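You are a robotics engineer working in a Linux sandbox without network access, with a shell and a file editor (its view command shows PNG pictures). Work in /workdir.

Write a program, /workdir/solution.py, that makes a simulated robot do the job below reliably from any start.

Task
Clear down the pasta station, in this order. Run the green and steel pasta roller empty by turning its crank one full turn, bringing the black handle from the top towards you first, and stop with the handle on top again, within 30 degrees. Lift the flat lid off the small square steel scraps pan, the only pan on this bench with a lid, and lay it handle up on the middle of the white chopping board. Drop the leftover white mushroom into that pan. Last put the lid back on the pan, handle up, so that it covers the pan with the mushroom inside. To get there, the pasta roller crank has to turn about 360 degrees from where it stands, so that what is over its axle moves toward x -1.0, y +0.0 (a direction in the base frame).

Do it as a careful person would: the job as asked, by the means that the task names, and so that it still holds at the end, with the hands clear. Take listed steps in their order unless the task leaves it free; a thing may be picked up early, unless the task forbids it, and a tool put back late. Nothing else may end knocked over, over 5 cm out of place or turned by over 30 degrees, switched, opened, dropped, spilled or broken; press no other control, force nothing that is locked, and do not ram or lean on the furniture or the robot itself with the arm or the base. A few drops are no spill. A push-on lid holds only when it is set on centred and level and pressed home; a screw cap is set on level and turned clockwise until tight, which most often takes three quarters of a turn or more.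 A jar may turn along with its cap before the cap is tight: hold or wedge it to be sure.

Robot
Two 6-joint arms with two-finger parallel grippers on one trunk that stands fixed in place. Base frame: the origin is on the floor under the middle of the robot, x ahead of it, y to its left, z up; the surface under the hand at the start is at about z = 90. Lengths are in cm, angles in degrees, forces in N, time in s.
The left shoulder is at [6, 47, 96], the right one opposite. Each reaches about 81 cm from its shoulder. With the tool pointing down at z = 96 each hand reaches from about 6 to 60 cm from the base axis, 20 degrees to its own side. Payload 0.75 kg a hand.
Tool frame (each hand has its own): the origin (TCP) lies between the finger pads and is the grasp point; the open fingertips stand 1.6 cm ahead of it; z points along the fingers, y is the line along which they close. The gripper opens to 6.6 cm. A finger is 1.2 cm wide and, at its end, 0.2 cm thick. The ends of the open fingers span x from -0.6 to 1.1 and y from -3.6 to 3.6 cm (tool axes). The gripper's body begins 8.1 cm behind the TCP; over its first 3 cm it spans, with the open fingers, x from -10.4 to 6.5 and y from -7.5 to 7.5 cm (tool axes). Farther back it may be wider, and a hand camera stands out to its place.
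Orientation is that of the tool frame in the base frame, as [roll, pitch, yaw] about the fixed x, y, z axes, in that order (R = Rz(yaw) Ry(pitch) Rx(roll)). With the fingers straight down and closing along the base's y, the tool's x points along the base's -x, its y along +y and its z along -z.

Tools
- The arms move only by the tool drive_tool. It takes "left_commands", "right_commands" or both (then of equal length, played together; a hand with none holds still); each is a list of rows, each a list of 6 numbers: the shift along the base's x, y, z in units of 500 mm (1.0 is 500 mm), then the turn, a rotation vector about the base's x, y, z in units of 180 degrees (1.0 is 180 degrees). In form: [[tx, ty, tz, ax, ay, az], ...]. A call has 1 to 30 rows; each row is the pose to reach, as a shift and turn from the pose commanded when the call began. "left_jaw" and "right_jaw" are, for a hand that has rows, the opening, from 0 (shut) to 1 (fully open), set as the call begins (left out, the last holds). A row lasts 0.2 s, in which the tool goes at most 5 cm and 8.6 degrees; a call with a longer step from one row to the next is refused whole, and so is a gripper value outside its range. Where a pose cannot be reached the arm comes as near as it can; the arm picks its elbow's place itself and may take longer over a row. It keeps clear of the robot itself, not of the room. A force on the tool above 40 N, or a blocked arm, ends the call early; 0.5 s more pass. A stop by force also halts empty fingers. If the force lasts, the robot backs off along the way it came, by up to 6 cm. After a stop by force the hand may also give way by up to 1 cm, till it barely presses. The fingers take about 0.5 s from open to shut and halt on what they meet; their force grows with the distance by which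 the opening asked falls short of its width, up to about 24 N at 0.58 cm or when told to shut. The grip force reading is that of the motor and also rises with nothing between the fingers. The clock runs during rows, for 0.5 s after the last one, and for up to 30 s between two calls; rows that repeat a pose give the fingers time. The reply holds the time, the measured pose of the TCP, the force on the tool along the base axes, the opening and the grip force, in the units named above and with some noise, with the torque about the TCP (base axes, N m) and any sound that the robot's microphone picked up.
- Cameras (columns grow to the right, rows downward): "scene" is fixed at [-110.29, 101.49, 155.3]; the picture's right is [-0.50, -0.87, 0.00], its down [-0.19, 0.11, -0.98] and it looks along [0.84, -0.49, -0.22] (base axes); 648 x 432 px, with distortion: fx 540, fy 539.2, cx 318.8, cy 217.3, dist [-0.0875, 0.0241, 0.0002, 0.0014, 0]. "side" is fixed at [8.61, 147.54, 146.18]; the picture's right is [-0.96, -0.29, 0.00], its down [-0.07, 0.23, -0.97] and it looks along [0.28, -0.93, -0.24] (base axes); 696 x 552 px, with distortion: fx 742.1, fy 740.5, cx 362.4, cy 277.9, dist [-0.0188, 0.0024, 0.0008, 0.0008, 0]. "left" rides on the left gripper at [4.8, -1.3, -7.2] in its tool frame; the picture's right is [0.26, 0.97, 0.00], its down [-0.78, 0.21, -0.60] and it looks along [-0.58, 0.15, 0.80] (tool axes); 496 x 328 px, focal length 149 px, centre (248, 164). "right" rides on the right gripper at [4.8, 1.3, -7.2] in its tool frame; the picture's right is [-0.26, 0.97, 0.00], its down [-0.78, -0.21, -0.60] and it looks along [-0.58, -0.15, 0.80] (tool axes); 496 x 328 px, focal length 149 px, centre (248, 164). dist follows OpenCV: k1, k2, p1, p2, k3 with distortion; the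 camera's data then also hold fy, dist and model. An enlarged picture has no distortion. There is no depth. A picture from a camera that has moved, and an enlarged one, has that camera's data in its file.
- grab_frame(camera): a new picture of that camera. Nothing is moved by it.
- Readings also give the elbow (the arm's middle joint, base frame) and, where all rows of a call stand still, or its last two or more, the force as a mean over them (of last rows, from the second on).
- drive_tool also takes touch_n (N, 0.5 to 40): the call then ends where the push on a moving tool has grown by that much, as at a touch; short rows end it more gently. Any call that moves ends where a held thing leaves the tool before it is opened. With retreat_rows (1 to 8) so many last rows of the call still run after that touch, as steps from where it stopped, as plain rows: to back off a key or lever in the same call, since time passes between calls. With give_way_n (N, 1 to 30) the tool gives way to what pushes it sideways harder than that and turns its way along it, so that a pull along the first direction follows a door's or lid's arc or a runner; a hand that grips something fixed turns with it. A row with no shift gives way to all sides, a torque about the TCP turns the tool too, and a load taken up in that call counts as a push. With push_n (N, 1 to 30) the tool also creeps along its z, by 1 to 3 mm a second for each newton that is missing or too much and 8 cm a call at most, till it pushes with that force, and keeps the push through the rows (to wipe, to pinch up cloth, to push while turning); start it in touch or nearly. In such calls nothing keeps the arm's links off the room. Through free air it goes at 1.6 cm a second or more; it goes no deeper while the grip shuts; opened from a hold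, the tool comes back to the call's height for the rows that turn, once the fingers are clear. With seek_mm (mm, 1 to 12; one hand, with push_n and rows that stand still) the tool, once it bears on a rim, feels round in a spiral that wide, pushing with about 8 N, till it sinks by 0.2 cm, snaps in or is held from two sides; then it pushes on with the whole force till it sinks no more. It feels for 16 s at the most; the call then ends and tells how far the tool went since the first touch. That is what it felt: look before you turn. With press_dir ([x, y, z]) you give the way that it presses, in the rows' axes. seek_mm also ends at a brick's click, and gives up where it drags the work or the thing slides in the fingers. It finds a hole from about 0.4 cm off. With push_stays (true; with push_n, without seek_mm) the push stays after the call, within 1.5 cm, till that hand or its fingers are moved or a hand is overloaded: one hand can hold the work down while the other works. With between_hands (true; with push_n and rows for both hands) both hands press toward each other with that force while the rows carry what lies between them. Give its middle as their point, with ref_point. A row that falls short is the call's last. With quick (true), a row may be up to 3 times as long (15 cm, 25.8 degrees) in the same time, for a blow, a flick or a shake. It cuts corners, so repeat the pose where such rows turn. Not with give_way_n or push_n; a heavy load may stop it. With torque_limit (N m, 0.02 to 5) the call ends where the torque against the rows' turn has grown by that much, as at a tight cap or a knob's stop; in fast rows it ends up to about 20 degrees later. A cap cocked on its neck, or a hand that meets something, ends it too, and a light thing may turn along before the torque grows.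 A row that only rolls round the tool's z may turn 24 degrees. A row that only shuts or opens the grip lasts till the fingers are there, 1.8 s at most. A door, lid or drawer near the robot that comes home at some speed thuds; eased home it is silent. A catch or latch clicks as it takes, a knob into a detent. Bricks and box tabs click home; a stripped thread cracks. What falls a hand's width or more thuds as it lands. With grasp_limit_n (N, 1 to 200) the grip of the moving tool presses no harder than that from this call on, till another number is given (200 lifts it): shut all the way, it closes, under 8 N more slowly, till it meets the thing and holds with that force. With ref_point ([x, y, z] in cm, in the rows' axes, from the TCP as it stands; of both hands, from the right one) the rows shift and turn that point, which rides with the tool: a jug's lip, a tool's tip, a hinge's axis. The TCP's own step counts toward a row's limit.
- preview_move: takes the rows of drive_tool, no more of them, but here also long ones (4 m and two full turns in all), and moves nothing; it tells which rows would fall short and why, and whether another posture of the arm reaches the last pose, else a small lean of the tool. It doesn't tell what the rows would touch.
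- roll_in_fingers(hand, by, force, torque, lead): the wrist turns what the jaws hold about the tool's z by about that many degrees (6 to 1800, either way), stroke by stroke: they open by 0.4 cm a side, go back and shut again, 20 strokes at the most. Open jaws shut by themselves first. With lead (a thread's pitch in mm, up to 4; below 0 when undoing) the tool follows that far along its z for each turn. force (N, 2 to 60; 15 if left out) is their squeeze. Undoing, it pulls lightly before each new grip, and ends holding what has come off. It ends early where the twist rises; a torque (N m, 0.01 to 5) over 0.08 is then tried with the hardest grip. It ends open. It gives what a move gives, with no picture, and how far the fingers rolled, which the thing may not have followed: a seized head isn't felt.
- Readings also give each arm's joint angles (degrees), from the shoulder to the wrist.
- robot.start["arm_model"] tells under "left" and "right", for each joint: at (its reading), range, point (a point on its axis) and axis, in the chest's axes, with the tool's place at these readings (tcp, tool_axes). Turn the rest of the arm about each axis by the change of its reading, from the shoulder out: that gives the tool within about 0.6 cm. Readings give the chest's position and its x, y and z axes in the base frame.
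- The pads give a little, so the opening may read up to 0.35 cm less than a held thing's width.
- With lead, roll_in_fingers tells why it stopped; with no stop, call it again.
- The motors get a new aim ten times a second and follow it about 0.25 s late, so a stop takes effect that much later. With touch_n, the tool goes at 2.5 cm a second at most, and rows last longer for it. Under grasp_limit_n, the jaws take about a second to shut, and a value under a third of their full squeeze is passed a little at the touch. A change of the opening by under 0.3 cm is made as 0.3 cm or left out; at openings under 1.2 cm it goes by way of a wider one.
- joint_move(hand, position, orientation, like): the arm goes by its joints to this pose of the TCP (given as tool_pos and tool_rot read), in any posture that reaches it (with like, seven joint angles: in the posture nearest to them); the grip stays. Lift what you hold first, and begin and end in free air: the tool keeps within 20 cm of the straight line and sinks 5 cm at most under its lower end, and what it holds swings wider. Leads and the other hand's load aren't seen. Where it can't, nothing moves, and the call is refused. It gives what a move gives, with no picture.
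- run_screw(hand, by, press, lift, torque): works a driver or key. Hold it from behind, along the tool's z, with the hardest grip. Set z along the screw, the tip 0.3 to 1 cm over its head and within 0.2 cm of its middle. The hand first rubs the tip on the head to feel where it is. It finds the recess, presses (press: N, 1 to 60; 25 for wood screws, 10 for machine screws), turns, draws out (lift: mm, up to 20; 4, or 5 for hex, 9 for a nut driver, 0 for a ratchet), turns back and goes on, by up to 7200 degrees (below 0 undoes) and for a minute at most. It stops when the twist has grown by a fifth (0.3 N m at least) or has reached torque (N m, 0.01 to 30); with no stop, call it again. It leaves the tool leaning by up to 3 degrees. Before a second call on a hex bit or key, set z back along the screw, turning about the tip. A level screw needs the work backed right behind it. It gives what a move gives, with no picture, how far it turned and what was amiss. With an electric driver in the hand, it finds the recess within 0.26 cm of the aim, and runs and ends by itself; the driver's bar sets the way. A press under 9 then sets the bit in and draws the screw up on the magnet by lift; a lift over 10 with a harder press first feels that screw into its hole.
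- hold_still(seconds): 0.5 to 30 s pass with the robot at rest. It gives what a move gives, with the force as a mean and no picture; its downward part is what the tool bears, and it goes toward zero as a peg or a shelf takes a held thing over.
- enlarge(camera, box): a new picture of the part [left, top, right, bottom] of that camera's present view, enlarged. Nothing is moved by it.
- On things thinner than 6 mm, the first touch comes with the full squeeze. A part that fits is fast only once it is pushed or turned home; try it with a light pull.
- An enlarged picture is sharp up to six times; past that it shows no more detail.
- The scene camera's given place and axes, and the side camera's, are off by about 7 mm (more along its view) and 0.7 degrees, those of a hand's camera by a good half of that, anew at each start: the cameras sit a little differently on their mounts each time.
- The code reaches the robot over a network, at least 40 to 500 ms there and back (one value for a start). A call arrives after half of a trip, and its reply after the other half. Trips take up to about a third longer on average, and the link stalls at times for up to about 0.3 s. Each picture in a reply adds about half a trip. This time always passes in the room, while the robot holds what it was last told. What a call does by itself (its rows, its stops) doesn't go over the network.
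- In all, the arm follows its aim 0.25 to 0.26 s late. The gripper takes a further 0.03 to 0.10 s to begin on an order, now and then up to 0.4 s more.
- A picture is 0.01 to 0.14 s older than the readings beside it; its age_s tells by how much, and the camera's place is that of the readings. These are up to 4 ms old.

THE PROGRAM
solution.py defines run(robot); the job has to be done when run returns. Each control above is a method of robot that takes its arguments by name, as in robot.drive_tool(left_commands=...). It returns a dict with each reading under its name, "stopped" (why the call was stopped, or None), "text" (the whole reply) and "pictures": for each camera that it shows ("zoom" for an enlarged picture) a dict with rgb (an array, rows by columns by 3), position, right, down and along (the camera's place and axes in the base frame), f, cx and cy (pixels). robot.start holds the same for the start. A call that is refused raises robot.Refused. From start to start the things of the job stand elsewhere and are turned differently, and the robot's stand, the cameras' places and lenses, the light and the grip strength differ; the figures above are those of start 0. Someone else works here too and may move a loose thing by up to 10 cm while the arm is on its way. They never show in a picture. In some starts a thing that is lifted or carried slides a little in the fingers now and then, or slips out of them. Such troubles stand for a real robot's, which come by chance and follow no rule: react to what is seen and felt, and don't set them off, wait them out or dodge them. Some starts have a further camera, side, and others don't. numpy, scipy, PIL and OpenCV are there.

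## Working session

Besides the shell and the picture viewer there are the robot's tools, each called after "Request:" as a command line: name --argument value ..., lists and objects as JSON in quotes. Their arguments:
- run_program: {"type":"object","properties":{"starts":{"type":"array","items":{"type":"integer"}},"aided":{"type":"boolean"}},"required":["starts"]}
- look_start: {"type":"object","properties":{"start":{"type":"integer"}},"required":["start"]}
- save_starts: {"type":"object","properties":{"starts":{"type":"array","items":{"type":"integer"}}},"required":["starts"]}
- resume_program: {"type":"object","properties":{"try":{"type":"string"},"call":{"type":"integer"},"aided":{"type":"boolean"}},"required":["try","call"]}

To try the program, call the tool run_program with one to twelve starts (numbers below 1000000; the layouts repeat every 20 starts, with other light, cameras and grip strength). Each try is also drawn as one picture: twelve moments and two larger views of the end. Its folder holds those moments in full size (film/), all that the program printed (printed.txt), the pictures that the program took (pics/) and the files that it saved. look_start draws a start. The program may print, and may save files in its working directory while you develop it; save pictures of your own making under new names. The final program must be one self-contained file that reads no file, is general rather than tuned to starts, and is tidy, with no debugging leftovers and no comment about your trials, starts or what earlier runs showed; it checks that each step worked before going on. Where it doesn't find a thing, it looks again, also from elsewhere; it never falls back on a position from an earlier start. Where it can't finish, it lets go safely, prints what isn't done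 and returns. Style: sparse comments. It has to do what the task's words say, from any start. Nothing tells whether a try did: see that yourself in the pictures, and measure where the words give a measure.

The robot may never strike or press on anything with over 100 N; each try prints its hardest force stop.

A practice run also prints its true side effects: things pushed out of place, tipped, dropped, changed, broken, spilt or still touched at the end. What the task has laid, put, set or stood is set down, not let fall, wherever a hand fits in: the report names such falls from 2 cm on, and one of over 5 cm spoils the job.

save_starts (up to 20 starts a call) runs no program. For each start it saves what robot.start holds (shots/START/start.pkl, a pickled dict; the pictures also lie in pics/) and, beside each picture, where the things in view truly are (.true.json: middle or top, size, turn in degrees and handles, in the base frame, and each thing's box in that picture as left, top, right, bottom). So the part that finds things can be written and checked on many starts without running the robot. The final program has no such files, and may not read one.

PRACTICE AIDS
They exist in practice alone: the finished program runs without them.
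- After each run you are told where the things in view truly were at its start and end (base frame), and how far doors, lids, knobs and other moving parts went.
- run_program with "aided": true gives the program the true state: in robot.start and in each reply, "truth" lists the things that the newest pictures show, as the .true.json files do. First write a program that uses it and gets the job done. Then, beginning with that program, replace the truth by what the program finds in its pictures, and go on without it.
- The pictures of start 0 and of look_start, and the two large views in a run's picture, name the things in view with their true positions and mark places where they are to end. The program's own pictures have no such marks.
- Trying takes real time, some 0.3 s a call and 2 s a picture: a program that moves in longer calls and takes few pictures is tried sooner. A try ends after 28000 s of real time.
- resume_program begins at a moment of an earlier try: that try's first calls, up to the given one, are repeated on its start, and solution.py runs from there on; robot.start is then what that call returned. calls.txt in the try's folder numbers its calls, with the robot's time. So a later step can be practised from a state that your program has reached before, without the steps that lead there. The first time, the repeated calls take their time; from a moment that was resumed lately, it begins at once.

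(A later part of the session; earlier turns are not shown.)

```bash
cd /workdir && cat solution.py | head -500
```

```text
import cv2
import numpy as np
from scipy.spatial.transform import Rotation

# A pose is [x, y, z, yaw, roll, pitch]; a tool pose with no turn has the fingers straight down.
BENCH = 90.0
BOARD_TOP = BENCH + 1.2
PAN_TOP = BENCH + 6.5
LID_THICKNESS, LID_BAR = 0.3, 2.35
CRANK_RADIUS, CRANK_HEIGHT = 9.4, 11.5
CAP_MIDDLE = 1.25
FINGERTIP, FULL_OPENING = 1.6, 6.6
UP = np.array([0.0, 0.0, 1.0])
DOWN = np.diag([-1.0, 1.0, -1.0])
HAND_CAMERA = {"left": np.array([4.8, -1.3, -7.2]), "right": np.array([4.8, 1.3, -7.2])}
BINS = 12


class Stuck(Exception):
    """The job cannot go on."""


def unit(v):
    return v / (np.linalg.norm(v, axis=-1, keepdims=True) + 1e-9)


def grid(*ranges):
    return np.stack(np.meshgrid(*ranges, indexing="ij"), -1).reshape(-1, len(ranges)).astype(float)


def attitude(poses):
    angles = np.asarray(poses, float)[..., 3:]
    turns = Rotation.from_euler("zxy", angles.reshape(-1, 3), degrees=True)
    return turns.as_matrix().reshape(angles.shape + (3,))


def pose_of(position, axes):
    angles = Rotation.from_matrix(axes.reshape(-1, 3, 3)).as_euler("zxy", degrees=True)
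    return np.concatenate([position, angles.reshape(position.shape)], -1)


def carried(poses, points):
    """Points given in the frame of each pose, in the base frame."""
    return points @ np.swapaxes(attitude(poses), -1, -2) + poses[..., None, :3]


def compose(frame, local):
    axes, local = attitude(frame), np.asarray(local, float)
    return pose_of(frame[..., :3] + (axes @ local[..., :3, None])[..., 0], axes @ attitude(local))


def relative(frame, pose):
    axes = attitude(frame).T
    return pose_of(axes @ (pose[:3] - frame[:3]), axes @ attitude(pose))


def raised(poses, height):
    return poses + np.array([0, 0, height, 0, 0, 0])


def at_height(pose, height):
    return raised(pose, height - pose[2])


def backed(poses, distance):
    return compose(poses, [0, 0, distance, 0, 0, 0])


def apart(a, b):
    return np.linalg.norm(a[..., :2] - b[..., :2], axis=-1)


def path(poses, step=3.0, turn=6.0):
    """The way on from the first pose through the others, in small steps."""
    parts = []
    for a, b in zip(poses, poses[1:]):
        count = int(max(np.linalg.norm(b[:3] - a[:3]) / step, np.abs(b[3:] - a[3:]).sum() / turn)) + 1
        parts.append(np.linspace(a, b, count + 1)[1:])
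    return np.vstack(parts)


def wrapped(angle, period):
    return (angle + period / 2) % period - period / 2


def finger_mask(rays, origin, width):
    """Which rays (tool axes) from the hand's camera meet a finger."""
    hit = np.zeros(rays.shape[:-1], bool)
    for reach in np.arange(1.0, 12.0, 0.25):
        x, y, z = np.moveaxis(origin + reach * rays, -1, 0)
        half = np.interp(z, [-4.7, 1.9], [2.8, 0.75])
        inner, outer = np.interp(z, [-4.7, 1.9], [0.3, -0.25]), np.interp(z, [-4.7, 1.9], [2.7, 0.45])
        side = np.abs(y) - width / 2
        hit |= (z < 1.9) & (np.abs(x) < half) & (side > inner) & (side < outer)
    return hit


class View:
    """A picture with its camera; `axes` holds right, down and along as columns."""

    def __init__(self, picture):
        self.rgb = picture["rgb"]
        self.f, self.centre = picture["f"], np.array([picture["cx"], picture["cy"]]) - 0.5
        self.position = np.array(picture["position"], float)
        self.axes = np.column_stack([picture[k] for k in ("right", "down", "along")])
        self.size = np.array(self.rgb.shape[1::-1])
        if "dist" in picture:
            lens = np.array([[self.f, 0, self.centre[0]], [0, self.f, self.centre[1]], [0, 0, 1]])
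            self.rgb = cv2.undistort(self.rgb, lens, np.array(picture["dist"], float))
        self.clear = np.ones(self.rgb.shape[:2], np.float32)
        self.cache = {}

    def hide_fingers(self, origin, tool_axes, width):
        pixels = np.stack(np.meshgrid(*(np.arange(1.5, n, 4) for n in self.size)), -1)
        hit = finger_mask(self.rays(pixels) @ tool_axes, origin, width)
        self.clear = cv2.resize(1 - hit.astype(np.float32), tuple(self.size))

    def rays(self, pixels):
        xy = (np.asarray(pixels, float) - self.centre) / self.f
        return unit(np.concatenate([xy, np.ones_like(xy[..., :1])], -1) @ self.axes.T)

    def project(self, points):
        local = (points - self.position) @ self.axes
        pixels = self.centre + self.f * local[..., :2] / np.maximum(local[..., 2:], 1e-3)
        return np.clip(pixels, -9999, 9999)

    def eye(self, pose):
        return attitude(pose).T @ (self.position - pose[:3])

    def slack(self, point, cm):
        return int(np.clip(cm * self.f / np.linalg.norm(point[:3] - self.position), 3, 14))

    def edges(self, channel, slack):
        """How much each pixel looks like an edge in each direction, to within `slack` pixels."""
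        if (channel, slack) not in self.cache:
            if slack:
                disc = cv2.getStructuringElement(cv2.MORPH_ELLIPSE, (2 * slack + 1,) * 2)
                maps = [cv2.GaussianBlur(cv2.dilate(m, disc), (0, 0), 0.5 + slack / 2)
                        for m in np.split(self.edges(channel, 0), BINS)]
                maps = [m * self.clear + 0.3 * (1 - self.clear) for m in maps]
            else:
                maps = edge_maps(channel(self.rgb.astype(np.float32)))
                maps = [m * self.clear + 0.15 * (1 - self.clear) for m in maps]
            self.cache[channel, slack] = np.vstack(maps)
        return self.cache[channel, slack]

    def frames(self, pixels):
        return ((pixels > 2) & (pixels < self.size - 3)).all(-1)

    def sees(self, pixels):
        u, v = np.moveaxis(np.clip(pixels, 0, self.size - 1).astype(int), -1, 0)
        return self.frames(pixels) & (self.clear[v, u] > 0.5)

    def lines(self):
        """The straight edges: their planes' normals, their middles' rays and their angles' spreads."""
        gray = (255 * (self.rgb.mean(2) / 255) ** 0.7).astype(np.uint8)
        gray = cv2.resize(gray, None, fx=2, fy=2, interpolation=cv2.INTER_CUBIC)
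        found = cv2.createLineSegmentDetector(scale=0.6, quant=1.0).detect(gray)[0]
        ends = np.zeros((0, 2, 2)) if found is None else found.reshape(-1, 2, 2) / 2 - 0.25
        length = np.linalg.norm(ends[:, 0] - ends[:, 1], axis=1)
        u, v = np.clip(ends.mean(1), 0, self.size - 1).astype(int).T
        keep = (length > 12) & (self.clear[v, u] > 0.5)
        a, b = self.rays(ends[keep, 0]), self.rays(ends[keep, 1])
        return unit(np.cross(a, b)), unit(a + b), 0.004 + 0.45 / length[keep]


def misfit(lines, directions):
    normal, middle, _ = lines
    return normal @ directions / np.sqrt(1.02 - (middle @ directions) ** 2)


def line_support(lines, directions, slack):
    spread = lines[2]
    off = np.abs(misfit(lines, directions)).min(-1) / np.hypot(spread, slack)
    return (np.exp(-0.5 * off ** 2) / spread).sum(-1)


def room_axes(view):
    """The room's axes; a turn within the fixed camera's own error counts as none."""
    yaws = np.arange(-45, 45, 0.1)
    frames = attitude(grid(0, 0, 0, yaws, 0, 0))
    best = np.argmax(line_support(view.lines(), frames, 0.008))
    return frames[best] if abs(yaws[best]) > 2 else np.eye(3)


def true_up(view, room):
    """The turn that brings the picture's straight edges in line with the room."""
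    lines = view.lines()
    steps = np.radians(np.arange(-9, 9.1, 1.5))
    tries = grid(steps, steps, steps)
    support = line_support(lines, Rotation.from_rotvec(tries).as_matrix() @ room, 0.015)
    guess = tries[np.argmax(support * (1 - 4 * (tries ** 2).sum(1)))]
    normal, middle, spread = lines
    for slack in np.geomspace(0.015, 0.002, 10):
        directions = Rotation.from_rotvec(guess).as_matrix() @ room
        offs = misfit(lines, directions)
        nearest = np.abs(offs).argmin(1)
        off, along = offs[np.arange(len(offs)), nearest], directions.T[nearest]
        slope = np.cross(along, normal) / np.sqrt(1.02 - (middle * along).sum(1) ** 2)[:, None]
        weight = np.exp(-0.25 * off ** 2 / (spread ** 2 + slack ** 2)) / spread ** 2
        firmness = slope.T @ (weight[:, None] * slope) + np.eye(3) / 0.05 ** 2
        guess = guess - np.linalg.solve(firmness, slope.T @ (weight * off) + guess / 0.05 ** 2)
    return Rotation.from_rotvec(-guess).as_matrix(), np.degrees(np.linalg.eigvalsh(firmness)[0] ** -0.5)


def brightness(rgb):
    return 16 * np.sqrt(rgb.mean(2) + 10)


def greenness(rgb):
    red, green, blue = np.moveaxis(cv2.GaussianBlur(rgb, (0, 0), 0.8), -1, 0)
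    return 100 * np.clip(((green + blue) / 2 - red) / (green + 20), 0.12, 0.35) * (green > 0.9 * blue)


def edge_maps(image):
    x, y = np.meshgrid(np.arange(-9, 10), np.arange(-9, 10))
    steps = []
    for angle in np.arange(BINS) * np.pi / BINS:
        along, across = x * np.cos(angle) + y * np.sin(angle), y * np.cos(angle) - x * np.sin(angle)
        kernel = across * np.exp(-0.5 * (along / 3.5) ** 2 - 0.5 * (across / 1.1) ** 2)
        steps.append(np.abs(cv2.filter2D(image, -1, kernel / np.abs(kernel).sum(), borderType=cv2.BORDER_REPLICATE)))
    strongest = np.max(steps, 0)
    usual = cv2.GaussianBlur(strongest, (0, 0), 5) + 0.5 * np.percentile(strongest, 30) + 0.05
    return [np.tanh(np.maximum(step / usual - 0.6, 0)) for step in steps]


class Shape:
    """Edges (ends, radius, channel, weight) and the solid blocks (low and high corners) that hide them."""

    def __init__(self, edges, blocks=()):
        self.edges, self.blocks = edges, blocks

    def outline(self, spacing, eye=None):
        """Points, tangents, channels and weights of the edges; with an eye, only those that show from it."""
        parts = []
        for a, b, radius, channel, weight in self.edges:
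            a, b = np.array(a, float), np.array(b, float)
            length = np.linalg.norm(b - a)
            count = max(1, round(length * weight / spacing))
            points = a + (b - a) * (np.arange(count)[:, None] + 0.5) / count
            tangent = np.tile((b - a) / length, (count, 1))
            sides = [0]
            if radius and eye is not None:
                sides = [s * radius * unit(np.cross(tangent, points - eye)) for s in (1, -1)]
            parts += [(points + side, tangent, np.full(count, channel)) for side in sides]
        points, tangents, channels = (np.concatenate(column) for column in zip(*parts))
        keep = np.ones(len(points), bool)
        start = np.where(channels == greenness, -np.inf, 0)  # green shows no edge in front of green
        for low, high in self.blocks if eye is not None else ():
            crossing = (np.array([low, high])[:, None] - points) / (eye - points + 1e-9)
            keep &= np.maximum(crossing.min(0).max(1), start) > crossing.max(0).min(1)
        return points[keep], tangents[keep], channels[keep]


def evidence(view, outline, poses, slack):
    """The edge strength at each outline point for each pose [x, y, z, yaw, roll, pitch]."""
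    points, tangents, channels = outline
    axes = (view.axes.T @ attitude(poses)).astype(np.float32)
    shift = ((poses[:, :3] - view.position) @ view.axes).astype(np.float32)
    x, y, z = (axes @ points.T.astype(np.float32) + shift[:, :, None]).transpose(1, 0, 2)
    dx, dy, dz = (axes @ tangents.T.astype(np.float32)).transpose(1, 0, 2)
    z = np.maximum(z, 0.1)
    u, v = x / z * view.f + view.centre[0], y / z * view.f + view.centre[1]
    layer = np.rint(np.arctan2(dy * z - y * dz, dx * z - x * dz) * (BINS / np.pi)) % BINS
    inside = (u > 1) & (u < view.size[0] - 2) & (v > 1) & (v < view.size[1] - 2)
    u, v = u.astype(np.float32), (v + layer * view.size[1]).astype(np.float32)
    strength = np.zeros(u.shape, np.float32)
    for channel in set(channels):
        part = channels == channel
        strength[:, part] = cv2.remap(view.edges(channel, slack), u[:, part].copy(), v[:, part].copy(),
                                      cv2.INTER_LINEAR)
    return np.where(inside, strength, 0.3 if slack else 0.15)


def refine(view, shape, pose, spread, anchor, stiffness, slacks, tries=300):
    """Climbs to the best fit near `pose`; `stiffness` says how far each part may stray from `anchor`."""
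    dice = np.random.default_rng(0)
    pose, cover = np.array(pose, float), np.diag(np.square(spread))
    for slack in slacks:
        outline = shape.outline(0.9 if slack else 0.45, view.eye(pose))
        for _ in range(4 if slack else 9):
            poses = dice.multivariate_normal(pose, cover, tries)
            merit = evidence(view, outline, poses, slack).mean(1)
            merit -= 0.01 * np.square((poses - anchor) / stiffness).sum(1)
            best = poses[np.argsort(merit)[-tries // 8:]]
            cover = 0.3 * cover + 0.7 * (best - pose).T @ (best - pose) / len(best)
            pose = best.mean(0)
    return pose


def quality(view, shape, pose):
    """How well the edges that show lie on edges of the picture; less where few of them show."""
    outline = shape.outline(0.45, view.eye(pose))
    seen = view.sees(view.project(carried(pose, outline[0])))
    if not seen.any():
        return 0.0
    return evidence(view, outline, pose[None], 0)[0, seen].mean() * min(1, 0.3 + 1.5 * seen.mean())


def edges(corners, radius=0.0, channel=brightness, weight=1):
    return [(a, b, radius, channel, weight) for a, b in zip(corners, corners[1:])]


def rectangle(half_x, half_y, z, x=0.0, y=0.0):
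    return [(x + i * half_x, y + j * half_y, z) for i, j in ((1, 1), (-1, 1), (-1, -1), (1, -1), (1, 1))]


def rounded(half_x, half_y, radius):
    quarter = [(half_x, half_y - radius), (half_x - 0.3 * radius, half_y - 0.3 * radius), (half_x - radius, half_y)]
    half = quarter + [(-x, y) for x, y in quarter[::-1]]
    return [(x, y, 0) for x, y in half + [(-x, -y) for x, y in half] + half[:1]]


def finger_edges(side):
    return (edges([(-1.42, side * 4.8, 1.5), (-0.78, side * 3.49, -1.6)], weight=3)
            + edges([(1.55, side * 3.58, 2.5), (0.17, side * 3.21, -1.6)], weight=3)
            + edges([(-0.78, side * 3.49, -1.6), (-0.78, side * 3.21, -1.6), (0.17, side * 3.21, -1.6)], weight=8))


def cheek_edges(y):
    top, foot = rectangle(4.27, 0.53, 4.93, -1.47, y), rectangle(4.27, 0.53, -9.7, -1.47, y)
    return edges(top, 0.59, greenness) + [(a, b, 0.59, greenness, 1) for a, b in zip(top[1:], foot[1:])]


def crank_edges():
    end = [(1.02 * np.sin(a), -8.5, CRANK_RADIUS + 1.02 * np.cos(a)) for a in np.linspace(0, 2 * np.pi, 9)]
    arm = [((x, y, 1), (x, y, 8.3), 0, brightness, 1) for x in (-0.62, 0.62) for y in (-1.85, -1.39)]
    return arm + edges(end, weight=3) + edges([(0, -1.9, CRANK_RADIUS), (0, -8.5, CRANK_RADIUS)], 1.02, weight=3)


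# Frames: the crank's pivot, the middle of the lid's and the board's top, the middle of the pan's rim.
FINGERS = Shape(finger_edges(1) + finger_edges(-1))
CRANK = Shape(crank_edges(), [((-0.59, -1.82, 0), (0.59, -1.42, 10)), ((-0.7, -8.45, 8.7), (0.7, -1.9, 10.1))])
CHEEKS = Shape(cheek_edges(1.3) + cheek_edges(20.7),
               [((-6.14, y - 0.93, -10.3), (3.2, y + 0.93, 5.33)) for y in (1.3, 20.7)])
ROLLER = Shape(CHEEKS.edges + CRANK.edges, CHEEKS.blocks + CRANK.blocks)
BOW = [(-2.48, 0, 0), (-2.48, 0, 1.65), (-1.78, 0, LID_BAR), (1.78, 0, LID_BAR), (2.48, 0, 1.65), (2.48, 0, 0)]
LID_HANDLE = Shape(edges(BOW, 0.37, weight=2))
LID = Shape(edges(rectangle(8.7, 8.0, 0)) + LID_HANDLE.edges)
BOW_FOOT = np.array([(2.58, -0.36, 0), (2.82, -0.16, 0), (2.82, 0.16, 0), (2.58, 0.36, 0)])
HELD_LID = Shape(LID.edges + edges(BOW_FOOT, weight=7) + edges(-BOW_FOOT, weight=7))
LID_PLATE = grid([-8.7, -4, 0, 4, 8.7], [-8, -4, 0, 4, 8], -LID_THICKNESS)
PAN = Shape(edges(rounded(7.58, 6.9, 1)) + edges(rounded(8.63, 7.95, 2)) + edges(rectangle(6.53, 5.66, -6)),
            [((-8.6, -7.9, -6.5), (-7.7, 7.9, -0.1)), ((7.7, -7.9, -6.5), (8.6, 7.9, -0.1)),
             ((-8.6, -7.9, -6.5), (8.6, -7.0, -0.1)), ((-8.6, 7.0, -6.5), (8.6, 7.9, -0.1))])
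BOARD = Shape(edges(rectangle(13, 18, 0), weight=0.7) + edges(rectangle(13, 18, -1.2), weight=0.4),
              [((-12.9, -17.9, -1.15), (12.9, 17.9, -0.05))])
# Each shape, the heights and turns in which it may rest, and the least quality of a true fit.
THINGS = {
    "roller": (ROLLER, [BENCH + CRANK_HEIGHT], np.arange(-40, 41, 8), 0.5),
    "lid": (LID, np.array([PAN_TOP, BOARD_TOP, BENCH]) + LID_THICKNESS, np.arange(-90, 90, 9), 0.47),
    "pan": (PAN, [PAN_TOP], np.arange(-90, 90, 9), 0.52),
    "board": (BOARD, [BOARD_TOP], np.arange(-90, 90, 6), 0.62),
}


def tilted(pose):
    return np.hypot(*pose[4:]) > 3


def rests_on_pan(lid):
    return lid[2] > PAN_TOP - 1 and not tilted(lid)


def only_open_pan(view, lid):
    """Whether what looks like the lid is the open pan, whose rim has the same outline."""
    pan = raised(lid, -LID_THICKNESS)
    return rests_on_pan(lid) and quality(view, LID_HANDLE, lid) < quality(view, PAN, pan) + 0.1


def around(pose, reach, step, turns):
    steps = np.arange(-reach, reach + step / 2, step)
    return pose + grid(steps, steps, 0, turns, 0, 0)


def well_seen(view, poses):
    points = poses[:, :3]
    faces = (unit(view.position - points) * attitude(poses)[..., 2]).sum(1) > 0.3
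    return poses[view.frames(view.project(points)) & faces]


def bench_places(step, *rest):
    return grid(np.arange(18, 86, step), np.arange(-60, 80, step), *rest)


def leaning_lids(near):
    """Poses of a lid that has fallen and lies with one side up on something."""
    tilt, way = grid([7, 16, 25], np.radians(range(0, 360, 45))).T
    middles = pose_of(np.tile(near[:3], (len(tilt), 1)), Rotation.from_rotvec(
        tilt[:, None] * np.c_[np.cos(way), np.sin(way), 0 * way], degrees=True).as_matrix())
    middles[:, 2] = BOARD_TOP - 0.3 + 9 * np.sin(np.radians(tilt))
    return np.vstack([around(middle, 12, 1.5, np.arange(-90, 90, 10)) for middle in middles])


def fits(view, shape, poses, cm, count):
    """The best fits that start from the poses, which lie about `cm` apart."""
    if not len(poses):
        return []
    slack, outline, found = view.slack(poses.mean(0), 0.6 * cm), shape.outline(2.0), []
    merit = np.concatenate([evidence(view, outline, part, slack).mean(1)
                            for part in np.array_split(poses, len(poses) // 8000 + 1)])
    while len(found) < count and merit.max() > 0:
        best = poses[merit.argmax()]
        merit[(np.abs(poses - best) < [2 * cm, 2 * cm, 2, 12, 12, 12]).all(1)] = 0
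        give = np.array([3, 3, 1.5, 15, 8, 8] if tilted(best) else [3, 3, 0.3, 15, 0.4, 0.4])
        spread = np.minimum(0.7 * give, [0.6 * cm, 0.6 * cm, 0.6, 3, 3, 3])
        found.append(refine(view, shape, best, spread, best, give, (slack, slack // 2, 0)))
    return found


def spot(arm, name, at):
    """The pose of a thing in the picture of the arm's camera, or None; `at` holds what was seen before."""
    view = arm.look()
    if name == "mushroom":
        return spot_mushroom(arm, view, at)
    (shape, heights, turns, least), known = THINGS[name], at.get(name)

    def merit(picture, pose):
        stays = known is not None and apart(pose, known) < 2.5 and abs(wrapped(pose[3] - known[3], 180)) < 10
        sunk = max(BENCH - 0.5 - carried(pose, LID_PLATE)[:, 2].min(), 0)
        edge_on = unit(picture.eye(pose))[2] < 0.25
        return quality(picture, shape, pose) + 0.07 * stays - tilted(pose) * (0.04 + 0.1 * sunk + edge_on)

    places = well_seen(view, bench_places(1.3, heights[:1] if known is None else heights, 0, 0, 0))
    if known is not None:
        places = places[apart(places, known) < 25]
    guesses = fits(view, shape, (places[:, None] + grid(0, 0, 0, turns, 0, 0)).reshape(-1, 6), 1.3, 8)
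    if known is not None:
        guesses += fits(view, shape, around(known, 2.1, 0.7, np.arange(-8, 9, 4)), 0.7, 3)
        if name == "lid" and max(merit(view, pose) for pose in guesses) < least + 0.12:
            guesses += fits(view, shape, well_seen(view, leaning_lids(known)), 1.5, 6)
    for rough in sorted(guesses, key=lambda pose: -merit(view, pose))[:3]:
        if merit(view, rough) < least - 0.12:
            break
        zoom = arm.closer(view, carried(rough, shape.outline(2.0)[0]))
        doubt = np.linalg.norm(rough[:3] - view.position) / 15
        if not tilted(rough):
            rough = np.r_[rough[:2], min(heights, key=lambda z: abs(z - rough[2])), rough[3], 0, 0]
        closer = fits(zoom, shape, around(rough, doubt, 0.6, np.linspace(-3, 3, 7) * doubt), 0.6, 4)
        pose = max(closer, key=lambda pose: merit(zoom, pose))
        if name == "lid" and known is not None and only_open_pan(zoom, pose):
            continue
        if merit(zoom, pose) > least:
            if known is not None:
                pose[3] = known[3] + wrapped(pose[3] - known[3], 180)
            return pose if tilted(pose) else pose * [1, 1, 1, 1, 0, 0]
    return None


def roller_by_cheeks(view, roller):
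    """The roller's pose whatever the crank's angle; unchanged unless its cheeks show plainly."""
    pose = max(fits(view, CHEEKS, around(roller, 3, 0.6, 0), 0.6, 3), key=lambda fit: quality(view, CHEEKS, fit))
    return pose * [1, 1, 1, 1, 0, 0] if quality(view, CHEEKS, pose) > 0.62 else roller


def crank_angle(view, roller, near):
    """How far the crank has turned, given that it is not far from `near`; None if its handle doesn't show."""
    give = np.array([0.6, 0.6, 0.3, 1.5, 0.4, 0.4])
    pivot = refine(view, CHEEKS, roller, give, roller, give, (4, 2, 0))
    angles = near + np.arange(-60, 61, 1.5)
    poses = compose(pivot if quality(view, CHEEKS, pivot) > 0.4 else roller, grid(0, 0, 0, 0, 0, -angles))
    best = np.argmax([evidence(view, CRANK.outline(0.45, view.eye(pose)), pose[None], 3).mean() for pose in poses])
    pose = refine(view, CRANK, poses[best], give, poses[best], give, (3, 1, 0))
    return angles[best] if quality(view, CRANK, pose) > 0.4 else None


def held_lid(arm, hold):
    """The hold on the lid as it now hangs in the fingers."""
    view, meant = arm.look(), compose(arm.pose, relative(hold, np.zeros(6)))
    spread, give = [0.5, 0.5, 0.4, 1.5, 3, 3], [0.7, 0.7, 0.7, 3, 7, 7]
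    pose = refine(view, HELD_LID, meant, spread, meant, give, (8, 4, 2, 0), 600)
    return relative(pose, arm.pose) if quality(view, HELD_LID, pose) > 0.3 else hold


def warmth(view):
    """How much yellower than the steel each pixel is; glare counts as steel."""
    red, green, blue = np.moveaxis(cv2.GaussianBlur(view.rgb.astype(np.float32), (0, 0), view.f / 250), -1, 0)
    warm, glare = np.log((red + green + 20) / (2 * blue + 20)), blue > max(0.94 * blue.max(), 205)
    return np.where(glare, 0, warm - np.median(warm[~glare & (view.clear > 0.5)])).astype(np.float32)


def round_cap(view, image, poses, radii):
    """The picture's values on rings round a mushroom's cap at each pose; beyond its border they count as cream."""
    middles = poses[:, :3] + CAP_MIDDLE * UP
    ray = unit(middles - view.position)
    across = unit(np.cross(ray, UP))[:, None]
    along = np.cross(across, ray[:, None]) * np.sqrt(0.5 + 0.5 * ray[:, None, 2:] ** 2)
    radius, angle = grid(radii, np.arange(16) * np.pi / 8).T[:, :, None]
    pixels = view.project(middles[:, None] + radius * (np.cos(angle) * across + np.sin(angle) * along))
    return cv2.remap(image, pixels.astype(np.float32), None, cv2.INTER_LINEAR, borderValue=0.12)


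def mushroom_likeness(view, poses, known):
    """High for a cream patch of the right size that stands alone, the more so where it is expected."""
    image = warmth(view)
    inner, outer = round_cap(view, image, poses, [0.6, 1.5]), round_cap(view, image, poses, [2.9, 3.5])
    low, high = np.percentile(inner, [15, 85], axis=1)
    likeness = low - np.maximum(np.percentile(outer, 70, axis=1), -0.02) - 2 * np.maximum(high - 0.26, 0)
    return likeness if known is None else likeness + 0.012 * (apart(poses, known) < 5)
```

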